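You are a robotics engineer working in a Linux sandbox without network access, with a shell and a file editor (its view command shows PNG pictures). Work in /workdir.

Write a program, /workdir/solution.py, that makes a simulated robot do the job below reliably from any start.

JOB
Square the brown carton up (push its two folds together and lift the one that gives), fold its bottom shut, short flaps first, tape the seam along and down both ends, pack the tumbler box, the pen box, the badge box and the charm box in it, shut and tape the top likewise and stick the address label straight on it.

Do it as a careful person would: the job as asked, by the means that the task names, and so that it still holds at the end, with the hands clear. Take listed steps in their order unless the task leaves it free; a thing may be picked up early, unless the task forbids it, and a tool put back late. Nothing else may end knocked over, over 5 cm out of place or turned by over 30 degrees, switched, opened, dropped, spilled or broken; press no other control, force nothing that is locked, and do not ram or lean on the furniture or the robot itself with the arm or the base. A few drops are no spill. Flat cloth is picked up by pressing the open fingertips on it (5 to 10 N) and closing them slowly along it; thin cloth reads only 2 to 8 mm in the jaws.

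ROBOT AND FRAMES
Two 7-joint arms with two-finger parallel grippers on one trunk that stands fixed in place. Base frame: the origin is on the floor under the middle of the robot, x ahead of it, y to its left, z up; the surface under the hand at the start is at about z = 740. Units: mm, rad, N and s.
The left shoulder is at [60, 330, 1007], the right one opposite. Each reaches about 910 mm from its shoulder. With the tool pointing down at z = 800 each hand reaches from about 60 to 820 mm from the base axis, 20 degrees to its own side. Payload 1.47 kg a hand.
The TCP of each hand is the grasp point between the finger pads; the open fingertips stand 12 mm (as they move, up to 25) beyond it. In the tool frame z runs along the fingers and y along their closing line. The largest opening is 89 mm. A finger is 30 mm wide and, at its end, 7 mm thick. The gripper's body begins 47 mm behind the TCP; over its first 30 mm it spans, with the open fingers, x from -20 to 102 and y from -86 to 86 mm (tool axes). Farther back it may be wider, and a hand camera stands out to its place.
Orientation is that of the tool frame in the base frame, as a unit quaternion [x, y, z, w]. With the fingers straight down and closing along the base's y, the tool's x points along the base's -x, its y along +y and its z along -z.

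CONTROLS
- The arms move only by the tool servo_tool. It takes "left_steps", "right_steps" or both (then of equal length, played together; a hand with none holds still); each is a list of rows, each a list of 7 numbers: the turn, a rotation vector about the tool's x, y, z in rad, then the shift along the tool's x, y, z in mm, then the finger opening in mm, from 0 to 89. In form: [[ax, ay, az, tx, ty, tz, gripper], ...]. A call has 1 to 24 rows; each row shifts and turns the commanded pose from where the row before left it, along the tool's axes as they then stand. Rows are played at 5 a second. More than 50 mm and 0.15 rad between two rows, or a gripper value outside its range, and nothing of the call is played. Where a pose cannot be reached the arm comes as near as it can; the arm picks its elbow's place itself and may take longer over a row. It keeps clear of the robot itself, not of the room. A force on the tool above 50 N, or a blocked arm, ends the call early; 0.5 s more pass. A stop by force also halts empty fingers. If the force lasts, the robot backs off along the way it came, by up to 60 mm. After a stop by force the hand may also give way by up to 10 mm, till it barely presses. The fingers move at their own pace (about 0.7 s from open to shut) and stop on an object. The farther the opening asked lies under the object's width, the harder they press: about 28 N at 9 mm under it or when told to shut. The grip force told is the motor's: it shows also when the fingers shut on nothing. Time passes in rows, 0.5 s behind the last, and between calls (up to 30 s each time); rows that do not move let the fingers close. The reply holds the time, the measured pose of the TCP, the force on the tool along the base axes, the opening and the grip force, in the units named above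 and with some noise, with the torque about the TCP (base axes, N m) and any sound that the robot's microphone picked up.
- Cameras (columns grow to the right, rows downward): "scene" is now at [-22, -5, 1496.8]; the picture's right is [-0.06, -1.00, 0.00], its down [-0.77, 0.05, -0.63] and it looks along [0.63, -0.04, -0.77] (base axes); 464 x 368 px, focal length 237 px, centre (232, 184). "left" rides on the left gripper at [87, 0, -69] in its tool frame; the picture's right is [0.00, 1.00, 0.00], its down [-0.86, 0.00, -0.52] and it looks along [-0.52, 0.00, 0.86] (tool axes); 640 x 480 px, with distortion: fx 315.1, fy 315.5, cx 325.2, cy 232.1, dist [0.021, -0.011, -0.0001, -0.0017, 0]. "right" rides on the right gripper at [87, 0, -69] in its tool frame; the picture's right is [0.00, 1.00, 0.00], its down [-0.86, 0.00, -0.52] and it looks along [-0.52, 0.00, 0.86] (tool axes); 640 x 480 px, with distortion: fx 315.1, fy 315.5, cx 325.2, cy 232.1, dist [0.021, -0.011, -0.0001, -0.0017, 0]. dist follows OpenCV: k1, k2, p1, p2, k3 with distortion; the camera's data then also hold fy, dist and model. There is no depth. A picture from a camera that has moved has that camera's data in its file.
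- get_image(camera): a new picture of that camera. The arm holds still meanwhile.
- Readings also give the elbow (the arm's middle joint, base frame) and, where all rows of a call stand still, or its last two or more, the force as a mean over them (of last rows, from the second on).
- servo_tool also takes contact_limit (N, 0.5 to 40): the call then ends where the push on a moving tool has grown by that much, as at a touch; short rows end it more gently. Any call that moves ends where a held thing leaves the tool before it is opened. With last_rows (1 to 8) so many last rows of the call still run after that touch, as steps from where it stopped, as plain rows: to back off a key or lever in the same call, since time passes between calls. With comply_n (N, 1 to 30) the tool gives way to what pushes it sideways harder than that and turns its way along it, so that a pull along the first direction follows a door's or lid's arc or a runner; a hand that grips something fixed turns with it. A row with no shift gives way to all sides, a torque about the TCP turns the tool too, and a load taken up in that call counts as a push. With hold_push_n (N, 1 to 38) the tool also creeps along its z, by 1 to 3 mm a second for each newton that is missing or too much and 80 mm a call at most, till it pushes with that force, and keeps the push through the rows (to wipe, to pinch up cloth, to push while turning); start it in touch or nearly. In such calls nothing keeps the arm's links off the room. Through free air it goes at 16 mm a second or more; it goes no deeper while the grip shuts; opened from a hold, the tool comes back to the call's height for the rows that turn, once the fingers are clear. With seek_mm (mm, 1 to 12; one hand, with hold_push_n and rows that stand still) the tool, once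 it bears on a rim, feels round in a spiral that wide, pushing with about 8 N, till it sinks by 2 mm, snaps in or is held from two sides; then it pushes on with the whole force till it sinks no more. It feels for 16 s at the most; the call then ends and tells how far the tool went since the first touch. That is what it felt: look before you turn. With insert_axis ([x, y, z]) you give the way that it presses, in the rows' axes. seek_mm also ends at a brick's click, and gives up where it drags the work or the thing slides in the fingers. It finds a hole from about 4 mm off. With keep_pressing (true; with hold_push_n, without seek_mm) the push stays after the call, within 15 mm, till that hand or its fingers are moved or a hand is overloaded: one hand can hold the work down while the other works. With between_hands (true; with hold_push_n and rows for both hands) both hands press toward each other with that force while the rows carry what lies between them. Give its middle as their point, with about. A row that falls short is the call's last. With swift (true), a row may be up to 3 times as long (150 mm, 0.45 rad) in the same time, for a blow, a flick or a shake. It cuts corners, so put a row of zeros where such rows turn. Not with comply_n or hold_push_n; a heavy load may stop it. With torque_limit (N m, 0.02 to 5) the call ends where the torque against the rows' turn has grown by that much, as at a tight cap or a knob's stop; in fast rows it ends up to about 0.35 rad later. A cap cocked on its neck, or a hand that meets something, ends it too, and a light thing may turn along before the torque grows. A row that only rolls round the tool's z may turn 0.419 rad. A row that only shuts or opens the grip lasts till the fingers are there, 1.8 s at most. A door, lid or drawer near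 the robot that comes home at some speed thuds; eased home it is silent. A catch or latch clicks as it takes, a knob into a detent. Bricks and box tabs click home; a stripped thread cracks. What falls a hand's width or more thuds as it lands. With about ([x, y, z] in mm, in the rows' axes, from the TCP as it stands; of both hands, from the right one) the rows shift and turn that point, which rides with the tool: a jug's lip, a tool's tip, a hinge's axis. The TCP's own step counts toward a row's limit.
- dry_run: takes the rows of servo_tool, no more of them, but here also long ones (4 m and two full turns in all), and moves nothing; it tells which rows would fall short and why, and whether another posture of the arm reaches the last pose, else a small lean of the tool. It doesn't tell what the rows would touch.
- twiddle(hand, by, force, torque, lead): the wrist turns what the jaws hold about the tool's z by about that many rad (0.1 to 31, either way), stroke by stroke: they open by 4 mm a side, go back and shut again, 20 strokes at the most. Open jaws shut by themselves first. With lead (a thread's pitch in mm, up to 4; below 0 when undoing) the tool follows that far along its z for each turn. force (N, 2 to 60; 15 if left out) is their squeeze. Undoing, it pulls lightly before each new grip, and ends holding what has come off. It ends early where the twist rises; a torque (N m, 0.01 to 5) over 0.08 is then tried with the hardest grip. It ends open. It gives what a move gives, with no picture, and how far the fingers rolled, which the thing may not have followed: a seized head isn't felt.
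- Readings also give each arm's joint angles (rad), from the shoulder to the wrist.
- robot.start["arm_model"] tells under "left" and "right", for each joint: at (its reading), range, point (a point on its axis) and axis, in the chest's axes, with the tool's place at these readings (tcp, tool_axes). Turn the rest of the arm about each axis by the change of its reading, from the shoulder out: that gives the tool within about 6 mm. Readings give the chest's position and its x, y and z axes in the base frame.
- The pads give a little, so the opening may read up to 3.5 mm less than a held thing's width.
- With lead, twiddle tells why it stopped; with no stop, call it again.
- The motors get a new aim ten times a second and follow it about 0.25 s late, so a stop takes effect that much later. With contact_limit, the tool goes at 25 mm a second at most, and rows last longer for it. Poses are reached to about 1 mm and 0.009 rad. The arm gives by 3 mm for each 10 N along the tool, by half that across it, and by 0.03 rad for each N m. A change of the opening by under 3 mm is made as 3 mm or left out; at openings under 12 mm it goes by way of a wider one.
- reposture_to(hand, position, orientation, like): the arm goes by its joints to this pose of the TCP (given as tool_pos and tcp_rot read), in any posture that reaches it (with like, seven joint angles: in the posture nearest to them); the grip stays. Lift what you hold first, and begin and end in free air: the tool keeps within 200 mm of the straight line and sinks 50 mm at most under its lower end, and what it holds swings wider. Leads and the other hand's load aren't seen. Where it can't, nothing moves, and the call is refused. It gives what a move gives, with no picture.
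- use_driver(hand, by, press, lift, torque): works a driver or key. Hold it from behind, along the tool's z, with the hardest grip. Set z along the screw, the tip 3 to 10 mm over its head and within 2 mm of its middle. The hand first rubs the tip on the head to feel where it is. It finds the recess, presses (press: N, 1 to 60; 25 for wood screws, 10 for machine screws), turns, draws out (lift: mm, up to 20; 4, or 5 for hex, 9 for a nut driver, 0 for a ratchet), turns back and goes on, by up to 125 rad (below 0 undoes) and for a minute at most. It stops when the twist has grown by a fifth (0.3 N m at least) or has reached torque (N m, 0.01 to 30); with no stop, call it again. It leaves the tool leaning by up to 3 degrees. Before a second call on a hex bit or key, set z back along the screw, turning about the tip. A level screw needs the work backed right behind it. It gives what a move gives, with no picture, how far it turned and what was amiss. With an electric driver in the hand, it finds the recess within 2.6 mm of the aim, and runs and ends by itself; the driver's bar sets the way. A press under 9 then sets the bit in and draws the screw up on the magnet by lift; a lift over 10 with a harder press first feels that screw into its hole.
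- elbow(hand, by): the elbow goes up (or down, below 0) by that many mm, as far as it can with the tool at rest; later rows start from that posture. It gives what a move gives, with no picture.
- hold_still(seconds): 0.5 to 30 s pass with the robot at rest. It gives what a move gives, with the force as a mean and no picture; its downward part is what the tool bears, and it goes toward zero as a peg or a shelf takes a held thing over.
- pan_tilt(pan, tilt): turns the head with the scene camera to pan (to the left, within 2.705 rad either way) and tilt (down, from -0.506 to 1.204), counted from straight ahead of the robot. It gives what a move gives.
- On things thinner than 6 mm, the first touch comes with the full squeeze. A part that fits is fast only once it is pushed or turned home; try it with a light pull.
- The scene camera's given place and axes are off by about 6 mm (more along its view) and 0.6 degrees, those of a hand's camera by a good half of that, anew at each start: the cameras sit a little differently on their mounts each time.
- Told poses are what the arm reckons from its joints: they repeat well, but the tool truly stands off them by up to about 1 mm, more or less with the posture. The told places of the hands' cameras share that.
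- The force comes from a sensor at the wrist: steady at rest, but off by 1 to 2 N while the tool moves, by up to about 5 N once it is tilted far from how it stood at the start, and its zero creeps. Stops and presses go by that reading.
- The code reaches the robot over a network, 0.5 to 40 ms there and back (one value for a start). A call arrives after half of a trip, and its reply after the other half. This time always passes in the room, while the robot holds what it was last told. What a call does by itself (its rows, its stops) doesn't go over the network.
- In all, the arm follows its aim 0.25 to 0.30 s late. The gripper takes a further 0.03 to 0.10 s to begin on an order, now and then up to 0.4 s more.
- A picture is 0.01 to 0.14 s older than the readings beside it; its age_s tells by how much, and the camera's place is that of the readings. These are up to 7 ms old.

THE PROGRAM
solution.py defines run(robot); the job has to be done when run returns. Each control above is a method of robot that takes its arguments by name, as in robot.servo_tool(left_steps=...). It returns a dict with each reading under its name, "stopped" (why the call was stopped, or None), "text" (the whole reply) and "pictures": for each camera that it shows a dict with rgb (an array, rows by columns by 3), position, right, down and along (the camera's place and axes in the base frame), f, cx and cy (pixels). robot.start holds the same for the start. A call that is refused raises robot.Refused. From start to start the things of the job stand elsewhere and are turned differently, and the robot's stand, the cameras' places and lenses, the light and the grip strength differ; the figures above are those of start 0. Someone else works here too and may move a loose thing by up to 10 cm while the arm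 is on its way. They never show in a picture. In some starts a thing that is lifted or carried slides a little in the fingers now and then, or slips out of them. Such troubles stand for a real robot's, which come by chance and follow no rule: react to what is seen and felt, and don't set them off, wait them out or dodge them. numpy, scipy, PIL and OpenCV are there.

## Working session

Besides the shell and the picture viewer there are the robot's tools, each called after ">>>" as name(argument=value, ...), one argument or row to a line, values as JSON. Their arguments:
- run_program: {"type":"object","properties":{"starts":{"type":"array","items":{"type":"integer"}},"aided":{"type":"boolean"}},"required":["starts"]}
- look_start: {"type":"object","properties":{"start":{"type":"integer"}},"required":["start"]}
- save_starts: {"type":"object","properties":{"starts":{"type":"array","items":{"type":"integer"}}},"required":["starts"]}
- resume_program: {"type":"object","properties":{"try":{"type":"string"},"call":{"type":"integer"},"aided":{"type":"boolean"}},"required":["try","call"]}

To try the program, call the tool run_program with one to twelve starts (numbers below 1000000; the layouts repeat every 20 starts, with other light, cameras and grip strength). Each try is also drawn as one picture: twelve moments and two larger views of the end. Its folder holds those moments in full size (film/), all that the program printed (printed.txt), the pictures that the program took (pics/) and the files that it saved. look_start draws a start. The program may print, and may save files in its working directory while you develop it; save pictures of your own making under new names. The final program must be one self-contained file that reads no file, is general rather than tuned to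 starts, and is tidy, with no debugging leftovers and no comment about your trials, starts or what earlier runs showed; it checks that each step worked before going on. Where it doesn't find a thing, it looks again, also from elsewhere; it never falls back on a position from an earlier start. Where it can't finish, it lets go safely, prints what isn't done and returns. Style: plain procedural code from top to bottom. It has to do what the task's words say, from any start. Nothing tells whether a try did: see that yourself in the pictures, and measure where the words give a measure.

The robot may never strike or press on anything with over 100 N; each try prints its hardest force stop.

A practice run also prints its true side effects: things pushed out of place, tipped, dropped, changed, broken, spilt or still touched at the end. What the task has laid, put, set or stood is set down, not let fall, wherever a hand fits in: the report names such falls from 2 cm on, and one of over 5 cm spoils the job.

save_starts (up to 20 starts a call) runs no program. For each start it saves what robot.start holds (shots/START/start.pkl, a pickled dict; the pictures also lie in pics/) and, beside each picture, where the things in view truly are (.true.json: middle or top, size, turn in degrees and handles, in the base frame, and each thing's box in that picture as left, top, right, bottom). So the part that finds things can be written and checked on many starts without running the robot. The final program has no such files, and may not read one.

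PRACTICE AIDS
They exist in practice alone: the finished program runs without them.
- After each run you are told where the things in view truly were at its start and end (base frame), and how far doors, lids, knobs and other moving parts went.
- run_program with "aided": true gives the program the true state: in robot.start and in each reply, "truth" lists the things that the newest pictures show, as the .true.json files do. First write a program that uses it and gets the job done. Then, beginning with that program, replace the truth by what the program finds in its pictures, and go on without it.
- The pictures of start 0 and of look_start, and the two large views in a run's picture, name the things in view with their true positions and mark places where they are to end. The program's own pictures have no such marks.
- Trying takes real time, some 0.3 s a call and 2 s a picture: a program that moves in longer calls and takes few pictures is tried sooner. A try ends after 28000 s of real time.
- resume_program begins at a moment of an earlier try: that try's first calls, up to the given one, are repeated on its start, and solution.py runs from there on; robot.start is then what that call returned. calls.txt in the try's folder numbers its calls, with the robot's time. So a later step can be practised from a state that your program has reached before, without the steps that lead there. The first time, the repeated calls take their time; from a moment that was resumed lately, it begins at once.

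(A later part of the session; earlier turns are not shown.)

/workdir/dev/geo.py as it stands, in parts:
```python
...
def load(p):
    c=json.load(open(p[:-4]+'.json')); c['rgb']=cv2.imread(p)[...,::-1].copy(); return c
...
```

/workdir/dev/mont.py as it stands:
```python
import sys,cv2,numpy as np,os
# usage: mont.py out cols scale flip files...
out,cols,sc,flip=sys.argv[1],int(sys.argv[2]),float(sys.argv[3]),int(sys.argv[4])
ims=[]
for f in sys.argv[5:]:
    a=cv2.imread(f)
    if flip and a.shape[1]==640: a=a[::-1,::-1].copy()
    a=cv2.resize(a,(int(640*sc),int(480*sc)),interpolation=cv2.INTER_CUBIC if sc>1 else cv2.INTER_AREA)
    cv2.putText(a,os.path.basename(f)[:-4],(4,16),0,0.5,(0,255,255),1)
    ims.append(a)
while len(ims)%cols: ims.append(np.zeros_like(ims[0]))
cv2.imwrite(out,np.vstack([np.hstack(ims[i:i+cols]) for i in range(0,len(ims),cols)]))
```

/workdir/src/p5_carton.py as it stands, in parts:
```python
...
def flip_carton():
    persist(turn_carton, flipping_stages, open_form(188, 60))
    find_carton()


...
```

```bash
cd /workdir; cat tmp/many_out.txt; sed -n '/== pack_boxes/,$p' runs/068_start248/log.txt | cut -c1-170 | head -70
```

```text
100
481 == pack_boxes
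481 == pack tumbler box -33 747
481 == move_aside tumbler box
481 == carry tumbler box left (0, 0, 0) 810 18
481 == seize left tumbler box (0, 0, 0)
492 change_posture<change_posture l [551 298 895] F[ 0.3  0.3 -0.1] w77.9  
492 POSTURE left [-1.  -1.   0.3  2.7  0.6  1.2 -2. ] [-1.8 -0.7  1.7  2.   0.7  1.1  2.3] 
492 SPOT v21 tumbler box [544. 299.] 158.3 form 0 clear true [546.0, 298.0, 768.0] -22.0
494 seize<carry l [544 300 838] F[ 0.2 -0.1  0. ] w77.9  
496 seize<carry l [544 300 786] F[ 0.4  0.2 -0.2] w77.9  
497 set_jaws<seize l [544 300 786] F[ 0.2  0.2 -0.2] w55.5  
498 seize<carry l [544 300 806] F[ 0.3  0.5 -2. ] w55.5  
500 seize<carry l [544 300 896] F[ 0.1 -0.3 -2.2] w55.5  
500    -> seize True
505 travel<carry l [468  60 855] F[ 0.5 -0.1 -1.5] w55.5  
505 == lower left
508 lower<carry l [468  61 808] F[ 0.4  0.3 -2.1] w55.5  STOP stopped in row 2 (left hand): the force on the tool changed by as much as was asked; the commanded pose now 
508    -> lower 23.0
509 back_off<carry l [468  61 856] F[ 0.2 -0.1 -1.7] w55.5  
514 travel<carry l [544 299 855] F[ 0.2 -0.4 -2. ] w55.5  
514 == lower left
517 lower<carry l [544 300 797] F[ 0.3 -0.1 -1.6] w55.5  
520 lower<carry l [544 299 785] F[ 0.  -0.1 -1.6] w55.5  STOP stopped in row 11 (left hand): the force on the tool changed by as much as was asked; the commanded pose now
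520    -> lower -0.2
520 set_jaws<release l [544 299 785] F[0.1 0.1 0.5] w65.4  
523 back_off<carry l [544 299 896] F[-0.2  0.5 -0.2] w65.4  
528 travel<look l [ 492  302 1027] F[-0.3  0.4 -1. ] w88.9  
528 SPOT v22 tumbler box [552.1 298.4] -21.6 form 0 clear true [547.0, 298.0, 768.0] -22.0
528    -> move_aside True
528 == move_aside tumbler box
528 == carry tumbler box left (0, 0, 0) 810 18
528 == seize left tumbler box (0, 0, 0)
534 travel<seize l [552 298 895] F[ 0.5 -0.4  0.2] w77.9  
534 SPOT v23 tumbler box [550.7 297.7] -21.6 form 0 clear true [547.0, 298.0, 768.0] -22.0
536 seize<carry l [551 297 838] F[ 0.3 -0.3  0.3] w77.9  
538 seize<carry l [551 298 785] F[0.1 0.2 0.1] w77.9  
540 set_jaws<seize l [550 298 786] F[ 0.3 -0.1  0.3] w55.5  
541 seize<carry l [550 298 805] F[ 0.5 -0.2 -1.7] w55.5  
542 seize<carry l [550 298 896] F[ 0.5  0.1 -1.4] w55.5  
542    -> seize True
544 travel<carry l [468  61 855] F[ 0.5  0.2 -1.5] w55.5  
544 == lower left
547 lower<carry l [468  60 809] F[ 0.1 -0.3 -1.6] w55.5  STOP stopped in row 2 (left hand): the force on the tool changed by as much as was asked; the commanded pose now 
547    -> lower 23.5
548 back_off<carry l [468  60 856] F[ 0.2 -0.2 -1.6] w55.5  
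550 travel<carry l [549 298 855] F[ 0.2  0.2 -1.8] w55.5  
550 == lower left
553 lower<carry l [549 298 796] F[ 0.5  0.3 -1.7] w55.5  
556 lower<carry l [550 298 785] F[ 0.1  0.1 -1.5] w55.5  STOP stopped in row 11 (left hand): the force on the tool changed by as much as was asked; the commanded pose now
556    -> lower -0.5
557 set_jaws<release l [550 298 785] F[0.  0.1 0.1] w65.4  
559 back_off<carry l [549 298 896] F[0.3 0.3 0.1] w65.4  
561 travel<look l [ 498  300 1027] F[-0.1 -0.4 -0.8] w88.9  
561 SPOT v24 tumbler box [551.7 299.5] -21.3 form 0 clear true [547.0, 299.0, 768.0] -21.0
561    -> move_aside True
561 == move_aside tumbler box
561 == carry tumbler box left (0, 0, 0) 810 18
561 == seize left tumbler box (0, 0, 0)
566 travel<seize l [551 299 895] F[-0.2 -0.4 -0.4] w77.9  
566 SPOT v25 tumbler box [550.1 299.3] 159.0 form 0 clear true [547.0, 299.0, 768.0] -21.0
568 seize<carry l [550 299 838] F[0.8 0.2 0.2] w77.9  
570 seize<carry l [550 299 785] F[0.6 0.2 0.1] w77.9  
571 set_jaws<seize l [550 299 785] F[ 0.5 -0.2  0.4] w55.5  
573 seize<carry l [550 299 806] F[ 0.2 -0.3 -2. ] w55.5  
574 seize<carry l [549 299 895] F[ 0.3  0.4 -2.4] w55.5  
574    -> seize True
576 travel<carry l [469  60 855] F[ 0.4  0.4 -1.6] w55.5  
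576 == lower left
579 lower<carry l [468  60 809] F[ 0.4  0.  -1.6] w55.5  STOP stopped in row 2 (left hand): the force on the tool changed by as much as was asked; the commanded pose now 
579    -> lower 23.5
```

```bash
cd /workdir; grep -B7 -A2 "RAISED run_tape\|RAISED poise_gun" runs/068_start206/log.txt | cut -c1-330 | head -24; grep "SWING right" runs/068_start206/log.txt runs/068_start226/log.txt runs/068_start228/log.txt | cut -c1-150
```

```text
382 roll<run_tape r [ 507 -210 1131] F[ 0.8 -0.9  4.5] w22.1 g25 | l [ 549.6 -115.1  954.6] F[-3.3  6.4 22.7] T[ 0.2  3.1 -3. ]  
384 roll<run_tape r [ 485 -168 1130] F[ 1.3 -1.   4. ] w22.1 g25 | l [ 549.7 -115.2  954.6] F[-3.2  6.4 22.8] T[ 0.3  3.1 -2.5] : rip 
387 roll<run_tape r [ 463 -127 1125] F[ 1.3 -1.4  5.7] w22.1 g25 | l [ 549.7 -115.2  954.6] F[-3.4  6.3 22.7] T[ 0.2  3.1 -2.6] : rip 
388 roll<run_tape r [ 449 -102 1120] F[ 1.5 -1.8  5.7] w22.1 g25 | l [ 549.7 -115.2  954.6] F[-3.4  6.3 22.6] T[ 0.1  3.1 -2.4] : rip 
389 roll<run_tape r [ 449 -101 1119] F[ 1.4 -1.8  5.5] w22.1 g25 | l [ 549.7 -115.2  954.6] F[-3.4  6.2 22.7] T[ 0.3  3.2 -2.5]  STOP the right arm fell short
389    joints [[1.79, 2.05, -2.52, 2.43, 1.68, 1.71, -1.03]] [array([ 424.3,  -46.7, 1096.5])] ]
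389 RAISED roll RuntimeError('a move was stopped: the right arm fell short') 
389 RAISED run_tape RuntimeError('a move was stopped: the right arm fell short') 
389 == lift_gun 928.5
390 back_off<lift_gun r [ 449 -101 1120] F[ 1.2 -1.6  4.2] w22.1 g24  
runs/068_start206/log.txt:313 SWING right [ 0.5 -0.2 -0.7  2.2 -0.2  0.7  0.1] [-0.7 -0.4  0.   2.5  0.9  0.6  1.8] True
runs/068_start206/log.txt:329 SWING right [-0.8 -0.4  0.1  2.5  0.9  0.6  1.8] [-0.5  0.5 -0.5  0.9  1.4  2.  -0.5] True
runs/068_start206/log.txt:393 SWING right [ 1.2  1.3 -2.2  2.2  1.8  1.5 -1.7] [ 1.2  1.3 -2.2  2.2  1.8  1.5 -1.7] False
runs/068_start206/log.txt:473 SWING right [ 0.7 -0.3 -1.   2.1 -0.3  0.7  0.2] [-0.7 -0.4  0.   2.5  0.9  0.6  1.8] True
runs/068_start206/log.txt:485 SWING right [-0.7 -0.4  0.1  2.5  0.9  0.6  1.8] [-0.7 -0.4  0.1  2.5  0.9  0.6  1.8] False
runs/068_start206/log.txt:489 SWING right [-0.7 -0.4  0.1  2.5  0.9  0.6  1.8] [ 1.5 -0.9 -1.5  1.5  0.2  1.2 -0.2] True
runs/068_start206/log.txt:577 SWING right [ 1.4 -1.1 -1.   2.1 -1.4  1.   0. ] [-0.7 -0.4  0.   2.5  0.9  0.6  1.8] True
runs/068_start206/log.txt:1043 SWING right [ 1.5 -1.2 -1.1  2.  -1.3  1.5  0.8] [-0.7 -0.4  0.   2.5  0.9  0.6  1.8] True
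runs/068_start206/log.txt:1059 SWING right [-0.7 -0.4  0.1  2.5  0.9  0.6  1.8] [-0.7 -0.4  0.1  2.5  0.9  0.6  1.8] False
runs/068_start206/log.txt:1064 SWING right [-0.7 -0.4  0.1  2.5  0.9  0.6  1.8] [ 1.5 -1.3 -1.4  1.7 -0.2  1.1 -0.1] True
runs/068_start206/log.txt:1154 SWING right [ 1.2 -0.9 -1.1  2.3 -1.4  0.6  0.1] [-0.7 -0.4  0.   2.5  0.9  0.6  1.8] True
runs/068_start226/log.txt:321 SWING right [ 0.5 -0.2 -0.7  2.2 -0.2  0.7  0.1] [-0.7 -0.4  0.   2.5  0.9  0.6  1.8] True
runs/068_start226/log.txt:335 SWING right [-0.7 -0.4  0.1  2.5  0.9  0.6  1.8] [-0.7 -0.4  0.1  2.5  0.9  0.6  1.8] False
runs/068_start226/log.txt:338 SWING right [-0.7 -0.4  0.1  2.5  0.9  0.6  1.8] [ 1.5 -0.9 -1.5  1.5  0.1  1.3 -0.2] True
runs/068_start226/log.txt:423 SWING right [ 1.4 -1.1 -1.   2.1 -1.4  1.  -0. ] [-0.7 -0.4  0.   2.5  0.9  0.6  1.8] True
runs/068_start226/log.txt:843 SWING right [ 1.2 -0.7 -1.3  2.1 -0.9  1.   0.6] [-0.7 -0.4  0.   2.5  0.9  0.6  1.8] True
runs/068_start226/log.txt:854 SWING right [-0.7 -0.4  0.1  2.5  0.9  0.6  1.8] [-0.7 -0.4  0.1  2.5  0.9  0.6  1.8] False
runs/068_start226/log.txt:858 SWING right [-0.7 -0.4  0.1  2.5  0.9  0.6  1.8] [ 1.3 -1.1 -1.4  1.8  0.   1.2 -0.3] True
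runs/068_start226/log.txt:944 SWING right [ 0.9 -1.  -1.   2.5 -1.2  0.6 -0.1] [-0.7 -0.4  0.   2.5  0.9  0.6  1.8] True
runs/068_start228/log.txt:289 SWING right [ 0.4 -0.5 -0.6  2.4 -0.5  0.8  0.3] [-0.7 -0.4  0.   2.5  0.9  0.6  1.8] True
runs/068_start228/log.txt:304 SWING right [-0.7 -0.4  0.   2.5  0.9  0.6  1.8] [ 1.6 -0.9 -1.5  1.4  0.2  1.4 -0.3] True
runs/068_start228/log.txt:393 SWING right [ 1.4 -1.1 -1.   2.1 -1.4  0.9  0. ] [-0.7 -0.4  0.   2.5  0.9  0.6  1.8] True
runs/068_start228/log.txt:806 SWING right [ 0.3 -0.5 -0.6  2.4 -0.4  0.8  0.3] [-0.7 -0.4  0.   2.5  0.9  0.6  1.8] True
runs/068_start228/log.txt:822 SWING right [-0.6 -0.4 -0.   2.5  0.9  0.6  1.8] [ 1.6 -0.8 -1.7  1.4  0.4  1.4 -0.4] True
runs/068_start228/log.txt:910 SWING right [ 1.2 -0.9 -1.1  2.3 -1.4  0.6  0.1] [-0.7 -0.4  0.   2.5  0.9  0.6  1.8] True
```

```bash
cd /workdir; grep -n "pen box" runs/068_start248/log.txt | cut -c1-150 | head; sed -n '/== square_up/,/== raise_fold/p' runs/068_start248/log.txt | cut -c1-140 | head -30; python3 - <<'E'
import pickle,glob
d,t,f=pickle.load(open(glob.glob('runs/068_start248/at*flip_carton.pkl')[0],'rb'))
print({k:(v['at'][:2].round().tolist(),round(v['turn'])) for k,v in t.items()})
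E
```

```text
8:8 SPOT v01 pen box [426.6 115.7] -11.1 form 0 clear true [431.0, 122.0, 752.0] -11.0
20:26 SPOT v05 pen box [435.6 121.5] -11.4 form 0 clear true [431.0, 122.0, 752.0] -11.0
25:31 == move_aside pen box
26:31 == carry pen box left (0, 0, 0) 810 18
27:31 == seize left pen box (0, 0, 0)
29:35 SPOT v06 pen box [435.3 122.7] 168.6 form 0 clear true [431.0, 122.0, 752.0] -11.0
44:54 SPOT v07 pen box [408.  148.5] -0.4 form 0 clear true [404.0, 149.0, 752.0] 0.0
31 == square_up
31 == move_aside pen box
31 == carry pen box left (0, 0, 0) 810 18
31 == seize left pen box (0, 0, 0)
35 travel<seize l [436 121 878] F[0.  0.1 0. ] w54.0  
35 SPOT v06 pen box [435.3 122.7] 168.6 form 0 clear true [431.0, 122.0, 752.0] -11.0
37 seize<carry l [435 122 805] F[-0.5 -0.2 -0.2] w54.0  
39 seize<carry l [435 122 769] F[-0.4 -0.1 -0.4] w54.0  
40 set_jaws<seize l [435 122 768] F[-0.5  0.  -0.5] w31.5  
42 seize<carry l [435 123 788] F[-0.3  0.3 -0.6] w31.5  
43 seize<carry l [435 123 879] F[ 0.   0.2 -0.5] w31.5  
43    -> seize True
44 travel<carry l [407 150 838] F[-0.1  0.5 -0.2] w31.5  
44 == lower left
47 lower<carry l [408 150 780] F[-0.4 -0.2 -0.7] w31.5  
49 lower<carry l [408 150 768] F[0.2 0.2 0.2] w31.5  STOP stopped in row 11 (left hand): the force on the tool changed by as much as was ask
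49    -> lower 0.3
50 set_jaws<release l [408 150 768] F[0.  0.2 0.2] w41.0  
52 back_off<carry l [408 150 878] F[-0.4  0.4  0. ] w41.0  
54 travel<look l [362 174 996] F[-0.8 -0.2 -0.9] w88.5  
54 SPOT v07 pen box [408.  148.5] -0.4 form 0 clear true [404.0, 149.0, 752.0] 0.0
54    -> move_aside True
57 travel<park l [ 328  460 1020] F[-0.6 -0.1 -0.7] w88.5  
60 travel<look r [ 443 -170 1055] F[ 0.1 -0.2 -0.2] w88.9  
60 SPOT v08 carton [ 489.6 -150.1] 90.1 form 0 clear 
60 == raise_fold
{'carton': ([512.0, -211.0], 119), 'label block': ([703.0, 175.0], 180), 'tumbler box': ([551.0, 297.0], 158), 'badge box': ([589.0, 157.0], 75), 'charm box': ([389.0, 249.0], 167), 'pen box': ([408.0, 148.0], 0), 'gun': ([541.0, -494.0], 10)}
```

```bash
cd /workdir; python3 dev/mont.py tmp/m.png 2 0.8 0 runs/068_start248/v22.png runs/068_start248/film/11_*.png
```

```text
(no output)
```

View /workdir/tmp/m.png

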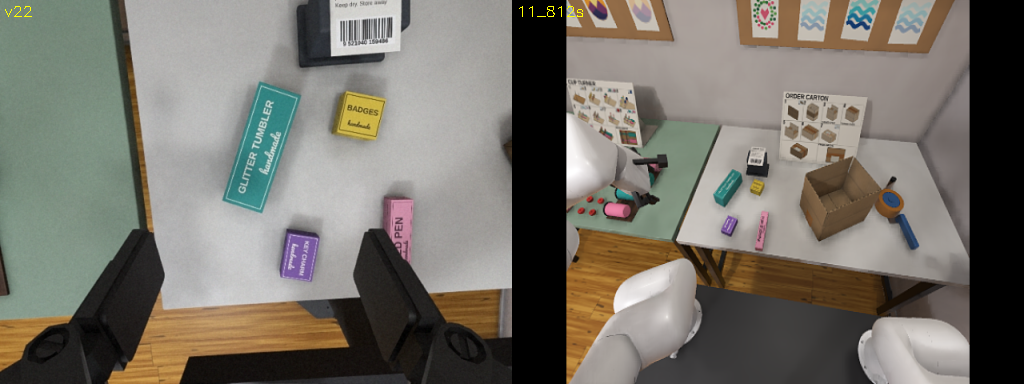

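```bash
cd /workdir; python3 - <<'E'
import cv2,glob,numpy as np
ims=[]
for f in sorted(glob.glob('runs/068_start248/film/*.png'))[:8]:
    a=cv2.imread(f); h,w=a.shape[:2]; a=cv2.resize(a[int(h*.3):int(h*.75),int(w*.3):int(w*.8)],(320,216),interpolation=cv2.INTER_CUBIC); cv2.putText(a,f.split('/')[-1],(4,14),0,.5,(0,255,255),1); ims.append(a)
cv2.imwrite('tmp/m.png',np.vstack([np.hstack(ims[:4]),np.hstack(ims[4:])]))
E
sed -n '/== raise_fold/,/== stand_carton/p' runs/068_start248/log.txt | cut -c1-150 | head -14
```

```text
60 == raise_fold
64 travel<raise_fold l [490  75 814] F[-0.2  0.3  0.1] w0.0  
67 travel<raise_fold r [ 491 -374  817] F[-0.1  0.1 -0.3] w0.0  
70 raise_fold<square_up l [489  76 765] F[-0.4  0.1  0.3] w0.0 r [ 490 -374  766] F[ 0.  -0.1 -0.1] w0.0  
76 raise_fold<square_up l [492  59 765] F[ 0.5 11.9  1.6] w0.0 r [ 490 -366  820] F[ 0.1 -9.5  0.5] w0.0  
80 raise_fold<square_up l [491 -86 764] F[-0.7  1.8 -2.6] w0.0 r [ 491 -352  935] F[ 0.3 -1.7  1.9] w0.0  
80    -> raise_fold True
81 square_up<run r [ 491 -352  934] F[-0.9 -1.8  5.5] w0.0  
82 back_off<square_up l [490 -78 789] F[-0.5 -0.8 -1.4] w0.0  
84 back_off<square_up l [490  23 964] F[-0.2 -0.2 -1.4] w0.0  
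87 square_up<run r [ 490 -246  894] F[-1.1  0.6  2.3] w0.0  
106 square_up<run r [ 492 -359  934] F[-4.7 -0.1 14.9] w0.0  
108 back_off<square_up r [ 491 -410  985] F[-0.1 -0.1 -0.3] w0.0  
111 travel<park l [ 328  460 1020] F[-1.  -0.2 -0.6] w0.0  
```

View /workdir/tmp/m.png

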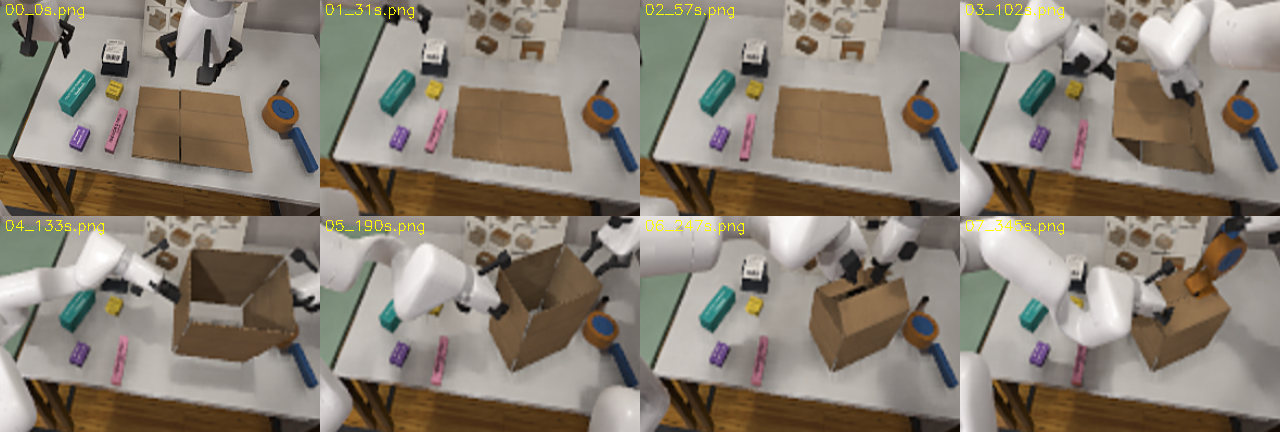

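```bash
cd /workdir/src; wc -l p*.py; cat p3_find.py
```

```text
  487 p1_motion.py
  148 p2_vision.py
  156 p3_find.py
  307 p4_boxes.py
  362 p5_carton.py
  404 p6_tape.py
  100 p7_label.py
   38 p8_run.py
 2002 total


# ---------------------------------------------------------------- finding things

BOXES = {'tumbler box': (160, 56, 56), 'pen box': (155, 32, 24), 'badge box': (56, 56, 30), 'charm box': (70, 48, 24)}
FLAT = (410, 272, 13)
LENGTH, WIDTH = 247, 177
LABEL = (114, 76)


def solid(size):
    return size, [(cuboid(size), 1)]


def forms_of(name):
    """The ways in which a thing can show, each a size and a shape."""
    if name == 'carton':
        return state['carton forms']
    if name == 'gun':
        hub = np.array([np.array([33.5, 12, 57]) + 36 * heading(angle) for angle in range(0, 360, 15)])
        plate = np.array([(-42, -26, 60), (68, -27, 60), (150, 50, 60), (-42, 32, 60)])
        roll_up = [(cuboid((123, 19, 31), (-87, -13), 16), 1), (hub, 1)]
        plate_up = [(cuboid((123, 19, 31), (-87, 15), 12), 1), (hub * [1, -1, 1], 1), (plate, 0)]
        on_edge = [(cuboid((123, 31, 22), foot=8), 1)]       # the handle alone
        return [((310, 126, 60), shape) for shape in ([roll_up, plate_up, on_edge] if 'gun home' in state else [roll_up])]
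    if name == 'label block':
        return [((117, 104, 92), [(cuboid((58, 96, 89)), 1), (cuboid((76, 116, 12)), 1), (cuboid((117, 78, 0), foot=90), 0)])]
    a, b, c = BOXES[name]
    return [solid(size) for size in dict.fromkeys([(a, b, c), (a, c, b), (b, c, a)])]


def spot(view, name):
    """The best match of a thing in a picture as a block, or None."""
    sizes, shapes = zip(*forms_of(name))
    turns = range(0, 360 if name == 'gun' else 180, 45)
    places = blobs(view, name, sizes[0][2] / 2)[:{'gun': 3, 'label block': 6}.get(name, 1)]
    matches = [match(view, name, shapes, place, turns) for place in places]
    if name == 'carton' and name in things:
        matches.append(match(view, name, shapes, things[name]['at'], [things[name]['turn']]))
    matches = [found for found in matches if found['seen'] > 0.15 and on_table(found['at'])]
    if not matches:
        return None
    best = max(matches, key=lambda found: found['sum'] * found['seen'])
    return dict(block(best['at'], best['turn'], sizes[best['shape']]), form=best['shape'],
                clear=best['whole'] and best['seen'] > 0.7)


def viewpoint(target, distance, side, tilt):
    """The pose from which the hand's camera sees a target, a little above its picture's middle."""
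    axes = frame(heading(side) * sin(tilt + 24) - Z * cos(tilt + 24), heading(side))
    return target - distance * (heading(side) * sin(tilt) - Z * cos(tilt)) - axes @ CAMERA_AT, axes, 89


def look(hand, target, distance, tilt=0, aside=0):
    """A picture from as near to that tilt as the arm and the things around allow."""
    side = bearing(target - shoulder(hand)) + aside
    tilts = [*range(tilt, 60, 5), *range(tilt - 5, -30, -5)]
    poses = [viewpoint(target, distance + more, side, other) for more in (0, 80) for other in tilts]
    for pose in poses:
        if 300 < stretch(hand, pose) < 680 and clearance([pose], others()) > 30:
            make_way(hand, pose)
            travel(hand, pose)
            break
    return picture(hand)


def make_way(hand, *poses):
    """Parks the other hand if it is near these poses and not at work."""
    other = HANDS[hand == 'left']
    forearm = np.linspace(aim(other)[0], reading(other, 'elbow'), 6)
    near = min(np.linalg.norm(forearm - pose[0], axis=1).min() for pose in poses) < 400
    if near and np.linalg.norm(force(other)) < 5:
        park(other)


def nearer_hand(place):
    return 'left' if place[1] > -60 else 'right'


def search_places():
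    near, left = state['table']
    return [np.array([near + x, left - y, TABLE]) for y in (230, 600, 970) for x in (400, 150)]


def find(name):
    """Looks where a thing was last, then where the head camera shows it, then all over the table."""
    height = forms_of(name)[0][0][2]
    distance, tilt = {'carton': (400 if height < 50 else 310, 0), 'label block': (280, 25)}.get(name, (330, 0))
    for target in ([things[name]['at']] if name in things else []) + [None] + search_places():
        if target is None:
            found = spot(picture('scene'), name)
            if not found:
                continue
            target = found['at']
        for aside in (0, 0, 50, -50):
            view = look(nearer_hand(target), point(target, TABLE + height), distance, tilt, aside)
            found = spot(view, name)
            if not found:
                break
            if found['clear']:
                things[name] = found
                if np.linalg.norm(found['at'] - target) < 60:
                    return view
            target = found['at']
    raise RuntimeError('the %s was not found' % name)


def find_flat_carton():
    """Its heading points to the fold that lies 170 mm from the slot in the upper layer."""
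    state['carton forms'] = [solid(FLAT)]
    view = find('carton')
    carton = things['carton']
    along, across = heading(carton['turn']), heading(carton['turn'] + 90)
    lines = np.array([[carton['at'] + 12 * Z + a * along + b * across for b in np.r_[-128:-58:4, 58:128:4]]
                      for a in np.r_[-47:-22, 23:48]])
    light = sample(view, view['value'], lines).mean(1).reshape(2, -1)
    darkness = 1 - light.min(1) / np.median(light, axis=1)
    carton['turn'] = 90 + wrap(carton['turn'] + 180 * (darkness[0] > darkness[1]) - 90)


def true_up_camera():
    """Two looks at the carton from opposite sides tell how far the right camera sits off its given place."""
    carton, places = things['carton'], []
    for aside in (90, -90):
        found = spot(look('right', carton['at'] + carton['size'][2] * Z, 300, 0, aside), 'carton')
        places += [found['at']] if found and found['clear'] else []
    if len(places) == 2 and np.linalg.norm(places[1] - places[0]) < 25:
        state['camera_error']['right'] += measured('right')[1].T @ (places[1] - places[0]) / 2
        carton['at'] = np.mean(places, axis=0)


def survey():
    """Finds the table and all that stands on it."""
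    for hand in HANDS:
        park(hand)
    view = picture('scene')
    near, left = state['table'] = find_table(view)
    state['fixtures'] = [block((near + 660 + step / 2, left - 620), 0, (400 - step, 460, 45 + 1.4 * step))
                         for step in range(0, 170, 32)]       # the poster that leans at the back
    state['fixtures'].append(block((500, left - 1365), 0, (2000, 200, 1000)))        # the wall on the right
    state['carton forms'] = [solid(FLAT)]
    for name in ('carton', 'gun', 'label block', *BOXES):
        found = spot(view, name)
        if found:
            things[name] = found
    find('gun')
    state['gun home'] = things['gun']
    find_flat_carton()
    find('label block')
    view = look('left', np.array([near + 290, left - 280, TABLE]), 430)
    for name in BOXES:
        found = spot(view, name)
        if found and found['clear'] and found['form'] == 0:
            things[name] = found
        else:
            find(name)
```

```bash
cd /workdir/src; cat p4_boxes.py; cat p8_run.py
```

```text
# ---------------------------------------------------------------- carrying boxes

SQUEEZE = 4     # how far the jaws are told to shut beyond a box's width; more would dent the tumbler box


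def grip_on(box, grasp, wider=0):
    """A grasp is the camera's side from the box's heading, the lean and the shift toward that side."""
    side, lean, shift = grasp
    toward = heading(box['turn'] + side)
    axes = frame(-Z * cos(lean) - toward * sin(lean), toward)
    width = box['size'][int(side % 180 == 0)]
    tips = box['at'] + shift * toward + (max(4, box['size'][2] - 32) + 15 * abs(sin(lean))) * Z
    return opened(tips_at(tips, axes, width), min(89, width + wider))


def over(pose, height=110):
    return shifted(pose, -height * pose[1][:, 2])


def grasps_of(box):
    for side in (0, 180, 90, 270):
        length, width = box['size'][:2] if side % 180 == 0 else box['size'][1::-1]
        if width < 75:
            for shift in (0, -30, 30, -55, 55) if length > 100 else (0,):
                for lean in (0, -15, 15, -30, -42):
                    yield side, lean, shift


def grip_room(hand, name, box, grasp):
    """The clearance of a grasp from all other things, less a margin for each touch at this box; 0 if it is beyond the arm."""
    pose = grip_on(box, grasp, 22)
    if not 300 < max(stretch(hand, pose), stretch(hand, over(pose))) < 700:
        return 0
    return clearance([over(pose, height) for height in (0, 25, 50, 80, 110)], others(name)) - 4 * state['touches'].count(name)


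def grip_path(box, grasp):
    return [over(grip_on(box, grasp, 22)), grip_on(box, grasp, 22)]


def packing_grasp(name, box, room):
    """The handiest grasp for the right hand with that much room, or None.

    In the carton the camera has to point inward, and the hand has to lean away from the end wall.
    """
    lean, handy = (0, 70) if box['size'][0] > 100 else (15, -15)
    sides = (0, 180, 90, 270) if box['size'][0] == box['size'][1] else (0, 180)
    for grasp in [(side, lean, 0) for side in sorted(sides, key=lambda side: abs(wrap(box['turn'] + side - handy)))]:
        if grip_room('right', name, box, grasp) > room and reachable('right', grip_path(box, grasp), 0.08 + room / 100):
            return grasp
    return None


def is_free(name, goal):
    body, (near, left) = points_of(goal), state['table']
    return body[:, 0].min() > near + 20 and body[:, 1].max() < left - 20 and gaps(body, others(name)).min() > 25


def hemmed_in(name, box):
    """Whether the carton, once it stands at the work place, would keep both hands from gripping a box."""
    carton = [block(state['work place'], WORK_TURN, (LENGTH, WIDTH, 188))]
    return gaps(points_of(box), carton).min() < 75 and not any(
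        grip_room(hand, name, box, grasp) > 10 and clearance(filled_in(grip_path(box, grasp)), carton) > 10
        for hand in HANDS for grasp in grasps_of(box))


def plan_move(name, *rooms):
    """A hand, a grasp (at the box's middle if possible) and a free place outside the room for the work, or None.

    At that place the right hand has one of these rooms to take the box for packing; a room of 0 waives that.
    """
    box, (near, left) = things[name], state['table']
    options = [(min(15, grip_room(hand, name, box, grasp)), hand, grasp) for hand in HANDS for grasp in grasps_of(box)]
    options.sort(key=lambda option: abs(option[2][1]) / 10 + abs(option[2][2]) / 20 - option[0])
    goals = [block((x, y), turn, box['size']) for x in np.arange(near + 60, near + 430, 30)
             for y in np.arange(-150, left - 60, 30) for turn in range(0, 180, 30)]
    goals = [goal for goal in goals if is_free(name, goal) and gaps(state['work room'], [goal]).min() > 20]
    goals.sort(key=lambda goal: abs(np.linalg.norm((goal['at'] - shoulder('right'))[:2]) - 560))
    for centred in (True, False):
        grips = [(hand, grasp) for room, hand, grasp in options if room > 5 and centred == (grasp[2] == 0)]
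        grips = [(hand, grasp) for hand, grasp in grips[:10] if reachable(hand, grip_path(box, grasp))]
        for room, goal, (hand, grasp) in itertools.product(rooms, goals, grips):
            if (grip_room(hand, name, goal, grasp) > 10 and (not room or packing_grasp(name, goal, room))
                    and not hemmed_in(name, goal) and reachable(hand, grip_path(goal, grasp))):
                return hand, grasp, goal
    return None


def ways_out(name):
    """The shifts that bring a box which cannot be gripped to a place where it can."""
    box = things[name]
    room = min(8, gaps(points_of(box), others(name)).min() - 1)
    for shift in [distance * heading(toward) for distance in (40, 80, 120, 160, 200) for toward in range(60, 301, 15)]:
        goal = dict(box, at=box['at'] + shift)
        if (is_free(name, goal) and gaps(points_of(box) + np.linspace(0, shift, 9)[:, None], others(name)).min() >= room
                and max(grip_room(hand, name, goal, grasp) for hand in HANDS for grasp in grasps_of(goal)) >= 18):
            yield shift


def slide(name, shifts, newtons):
    """Presses the fingertips on top of a thing and draws it by the first of these shifts that a hand can make, if any."""
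    thing = things[name]
    for farthest, shift in itertools.product((700, 722), shifts):
        options = []
        for hand, lean, aside, camera in itertools.product(HANDS, (15, 30, 45, 0), (0, -35, 35, -70, 70), (0, 90, -90)):
            outward = bearing(thing['at'] - shoulder(hand)) + aside
            axes = frame(heading(outward) * sin(lean) - Z * cos(lean), heading(outward + camera))
            first = tips_on(thing['at'] + thing['size'][2] * Z, Z, axes, 0)
            path = [shifted(first, 30 * Z), first, shifted(first, shift)]
            if max(stretch(hand, pose) for pose in path) < farthest:
                options.append((clearance(filled_in(path), others(name)), hand, path))
        for room, hand, path in sorted(options, key=lambda option: -min(option[0], 25))[:4]:
            if room > 6 and reachable(hand, path):
                make_way(hand, *path)
                insist(travel(hand, *path))
                bear_down(hand, path[1], newtons)
                go(hand, shifted(aim(hand), shift), step=8)
                back_off(hand, shifted(aim(hand), 30 * Z))
                things[name] = dict(thing, at=thing['at'] + shift)
                return True
    return False


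def seize(hand, name, grasp, onward):
    """Takes a box after a last look at it. False if it was not there or did not stay in the jaws."""
    box = things[name]
    make_way(hand, grip_on(box, grasp), *onward)
    insist(travel(hand, *grip_path(box, grasp)))
    found = spot(picture(hand), name)
    if not found or found['form'] != box['form'] or np.linalg.norm(found['at'] - box['at']) > 15:
        return False
    period = 90 if box['size'][0] == box['size'][1] else 180
    if found['clear']:
        box.update(at=found['at'], turn=box['turn'] + wrap(found['turn'] - box['turn'], period))
    grip, width = grip_on(box, grasp, 22), grip_on(box, grasp)[2]
    if go(hand, over(grip), over(grip, 25 + box['size'][2] / 2), step=25) or go(hand, grip, contact_limit=8):
        state['touches'].append(name)
    else:
        set_jaws(hand, width - SQUEEZE)
        grip = opened(grip, width - SQUEEZE)
        if holds(hand, width) and not go(hand, over(grip, 20), step=7) and not go(hand, over(grip)) and holds(hand, width):
            state['load'][hand] = (points_of(things.pop(name)) - grip[0]) @ grip[1]
            return True
    set_jaws(hand, min(89, width + 22))
    back_off(hand, over(aim(hand)))
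    return False


def holds(hand, width):
    return abs(reading(hand, 'width') + 1 - width) < 5 and reading(hand, 'finger_force') > 4


def lower(hand, pose):
    """Lowers what the hand holds till it stands. Gives how far above the pose that was."""
    if not go(hand, shifted(pose, 12 * Z), contact_limit=5):
        go(hand, shifted(pose, -36 * Z), step=1.5, contact_limit=4)
    return measured(hand)[0][2] - pose[0][2]


def release(hand, opening):
    set_jaws(hand, min(89, opening))
    state['load'][hand] = ()


def carry(name, hand, grasp, goal, entry, slack):
    """Carries a box to a place, which it comes down to from the height entry.

    If it is stopped more than slack above that place, it goes back to where it stood.
    """
    source, width = things[name], grip_on(goal, grasp)[2]
    place = grip_on(goal, grasp, -SQUEEZE)
    above = shifted(place, (entry - goal['at'][2]) * Z)
    if not seize(hand, name, grasp, [above]):
        return
    if (travel(hand, above, place) or not holds(hand, width) or lower(hand, place) > slack) and holds(hand, width):
        back_off(hand, raised(hand, aim(hand), above[0][2]))
        goal, place = source, grip_on(source, grasp, -SQUEEZE)
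        above = shifted(place, 70 * Z)
        insist(travel(hand, above, place))
        lower(hand, place)
    release(hand, width + 9)
    back_off(hand, shifted(aim(hand), max(0, above[0][2] + 40 - aim(hand)[0][2]) * Z))
    things[name] = dict(goal, form=source['form'])


def move_aside(name):
    """Carries or slides a box to a better place and looks at it again. False if there is no way to do that."""
    plan = plan_move(name, 16, 7) or plan_move(name, 0)
    if plan:
        carry(name, *plan, TABLE + 70, 18)
    moved = bool(plan) or slide(name, ways_out(name), 7)
    find(name)
    return moved


def make_room_for(name):
    """Moves another box out of a place where the right hand could take this one."""
    work_room = state['work room']
    for other in [other for other in BOXES if other in things and other != name]:
        box = things.pop(other)
        plan = plan_move(name, 16, 7)
        things[other] = box
        if plan:
            state['work room'] = np.vstack([work_room, points_of(dict(plan[2], size=plan[2]['size'] + 50 * Y))])
            move_aside(other)
            state['work room'] = work_room
            return


def lay_flat(name):
    """Takes a box that stands on end by its top and tips it over a bottom edge; if there is no room, moves it."""
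    box = things[name]
    for hand, side in itertools.product(HANDS, (90, 270, 0, 180)):
        grasp, way = (side, 45, 0), -heading(box['turn'] + side)
        depth, width = box['size'][:2] if side % 180 == 0 else box['size'][1::-1]
        edge, (place, axes, opening) = box['at'] + way * depth / 2, grip_on(box, grasp, -SQUEEZE)
        turns = [spin(np.cross(Z, way), angle) for angle in range(0, 91, 15)]
        arc = [(edge + turn @ (place - edge), turn @ axes, opening) for turn in turns]
        path = [opened(pose, width + 22) for pose in (over(arc[0]), *arc, over(arc[-1]))]
        goal = block(edge + way * box['size'][2] / 2, bearing(way), (box['size'][2], width, depth))
        if is_free(name, goal) and clearance(path, others(name)) > 10 and reachable(hand, path):
            make_way(hand, *path)
            insist(travel(hand, *path))
            if not go(hand, path[1], contact_limit=8):
                set_jaws(hand, opening)
                go(hand, *arc, step=10, twist=4)
            set_jaws(hand, width + 22)
            back_off(hand, over(aim(hand)))
            things[name] = goal
            return find(name)
    return move_aside(name)


def clear_work_room(points):
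    """Moves the boxes that stand in the room which the next steps need, and where it can those that stand close to it."""
    state['work room'] = points[points[:, 2] < TABLE + 90]
    for _ in range(10):
        in_the_way = [name for name in BOXES if gaps(state['work room'], [things[name]]).min() < 8 or hemmed_in(name, things[name])]
        if not any(move_aside(name) for name in in_the_way):
            break
    if gaps(state['work room'], [things[name] for name in BOXES]).min() < 0:
        raise RuntimeError('the boxes could not be moved out of the way')


# ---------------------------------------------------------------- packing

def in_carton(along, across, height):
    """A point from the carton's middle: along its seam, across it away from the robot, and at a height."""
    carton = things['carton']
    return point(carton['at'] + along * heading(carton['turn']) + across * heading(carton['turn'] - 90), height)


def push_to_near_wall():
    """Slides the tumbler box from the middle of the carton to its near wall, which makes room for the others."""
    along, across = heading(things['carton']['turn']), heading(things['carton']['turn'] - 90)
    path = [tips_at(in_carton(-33, place, height), frame(-Z * cos(tilt) + across * sin(tilt), along), 0)
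            for place, height, tilt in ((52, 960, 20), (52, 810, 20), (52, 785, 20), (42, 782, 14), (34, 778, 6),
                                        (26, 772, 0), (15, 770, -5), (0, 770, -8), (-17, 770, -8), (-8, 775, -4), (0, 980, 0))]
    insist(travel('right', *path))
    if not go('right', path[1], step=15) and not go('right', path[2], contact_limit=6):
        go('right', *path[3:-2], step=5, contact_limit=10)
        back_off('right', path[-2])
    back_off('right', shifted(aim('right'), (1005 - aim('right')[0][2]) * Z))


def inside(name):
    """Whether a box shows within the carton's walls, seen from above."""
    view = look('right', in_carton(0, 0, TABLE + 187), 260)
    floor = np.array([[in_carton(along, across, TABLE + 40) for along in range(-120, 121, 4)] for across in range(-84, 85, 4)])
    return 16 * sample(view, coloured(view, name), floor).sum() > 500


def pack(name, along, height):
    """Sets a box down in the carton; the long ones go to its right end and the small ones to its left."""
    across = {'tumbler box': -4, 'pen box': 12}.get(name, 0)
    for _ in range(8):
        box = things[name]
        if box['size'][2] > 60:
            lay_flat(name)
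            continue
        grasp = packing_grasp(name, box, 7)
        if grasp is None:
            if not plan_move(name, 7):
                make_room_for(name)
            move_aside(name)
            continue
        goal = dict(box, at=in_carton(along, across, height), turn=things['carton']['turn'] - 180 * (along > 0) - grasp[0])
        carry(name, 'right', grasp, goal, TABLE + 220, TABLE + 102 - height - box['size'][2])
        if inside(name):
            return things.pop(name)
        things[name] = box
        find_carton()
        find(name)
    raise RuntimeError('the %s could not be packed' % name)


def pack_boxes():
    floor = TABLE + 7
    state['work room'] = points_of(dict(things['carton'], size=things['carton']['size'] + 20))
    pack('tumbler box', -33, floor)
    push_to_near_wall()
    pack('pen box', -33, floor)
    badge = pack('badge box', 82, floor)
    pack('charm box', 74, floor + badge['size'][2])
    find_carton()


# ---------------------------------------------------------------- the job

def let_go():
    """Sets down whatever is still held and takes both hands away."""
    if state.get('carton held'):
        move({hand: [shifted(aim(hand), (TABLE + 60 - aim(hand)[0][2]) * Z)] for hand in HANDS}, contact_limit=5)
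        release_carton()
    if 'gun home' in state and 'gun' not in things:
        lay_gun_down()
    for hand in HANDS:
        if len(state['load'][hand]):
            lower(hand, shifted(aim(hand), (TABLE + 50 - aim(hand)[0][2]) * Z))
            release(hand, reading(hand, 'width') + 12)
        back_off(hand, raised(hand, aim(hand), 1020))
        park(hand)


def run(robot):
    begin(robot)
    steps = [('finding the things', survey), ('choosing a place to work', choose_work_place),
             ('squaring the carton up', square_up), ('standing it on its top flaps', stand_carton),
             ('folding the bottom', fold_flaps, INVERTED), ('taping the bottom', tape_seam, INVERTED),
             ('turning the carton over', flip_carton), ('packing the boxes', pack_boxes),
             ('folding the top', fold_flaps, UPRIGHT), ('taping the top', tape_seam, UPRIGHT),
             ('sticking the label on', stick_label)]
    try:
        while steps:
            steps[0][1](*steps[0][2:])
            steps.pop(0)
        print('The carton is packed, taped and labelled.')
    except Exception as trouble:
        print('Stopped: %s. Not done: %s.' % (trouble, ', '.join(step[0] for step in steps)))
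    try:
        let_go()
    except Exception as trouble:
        print('The hands could not be parked: %s.' % trouble)
```

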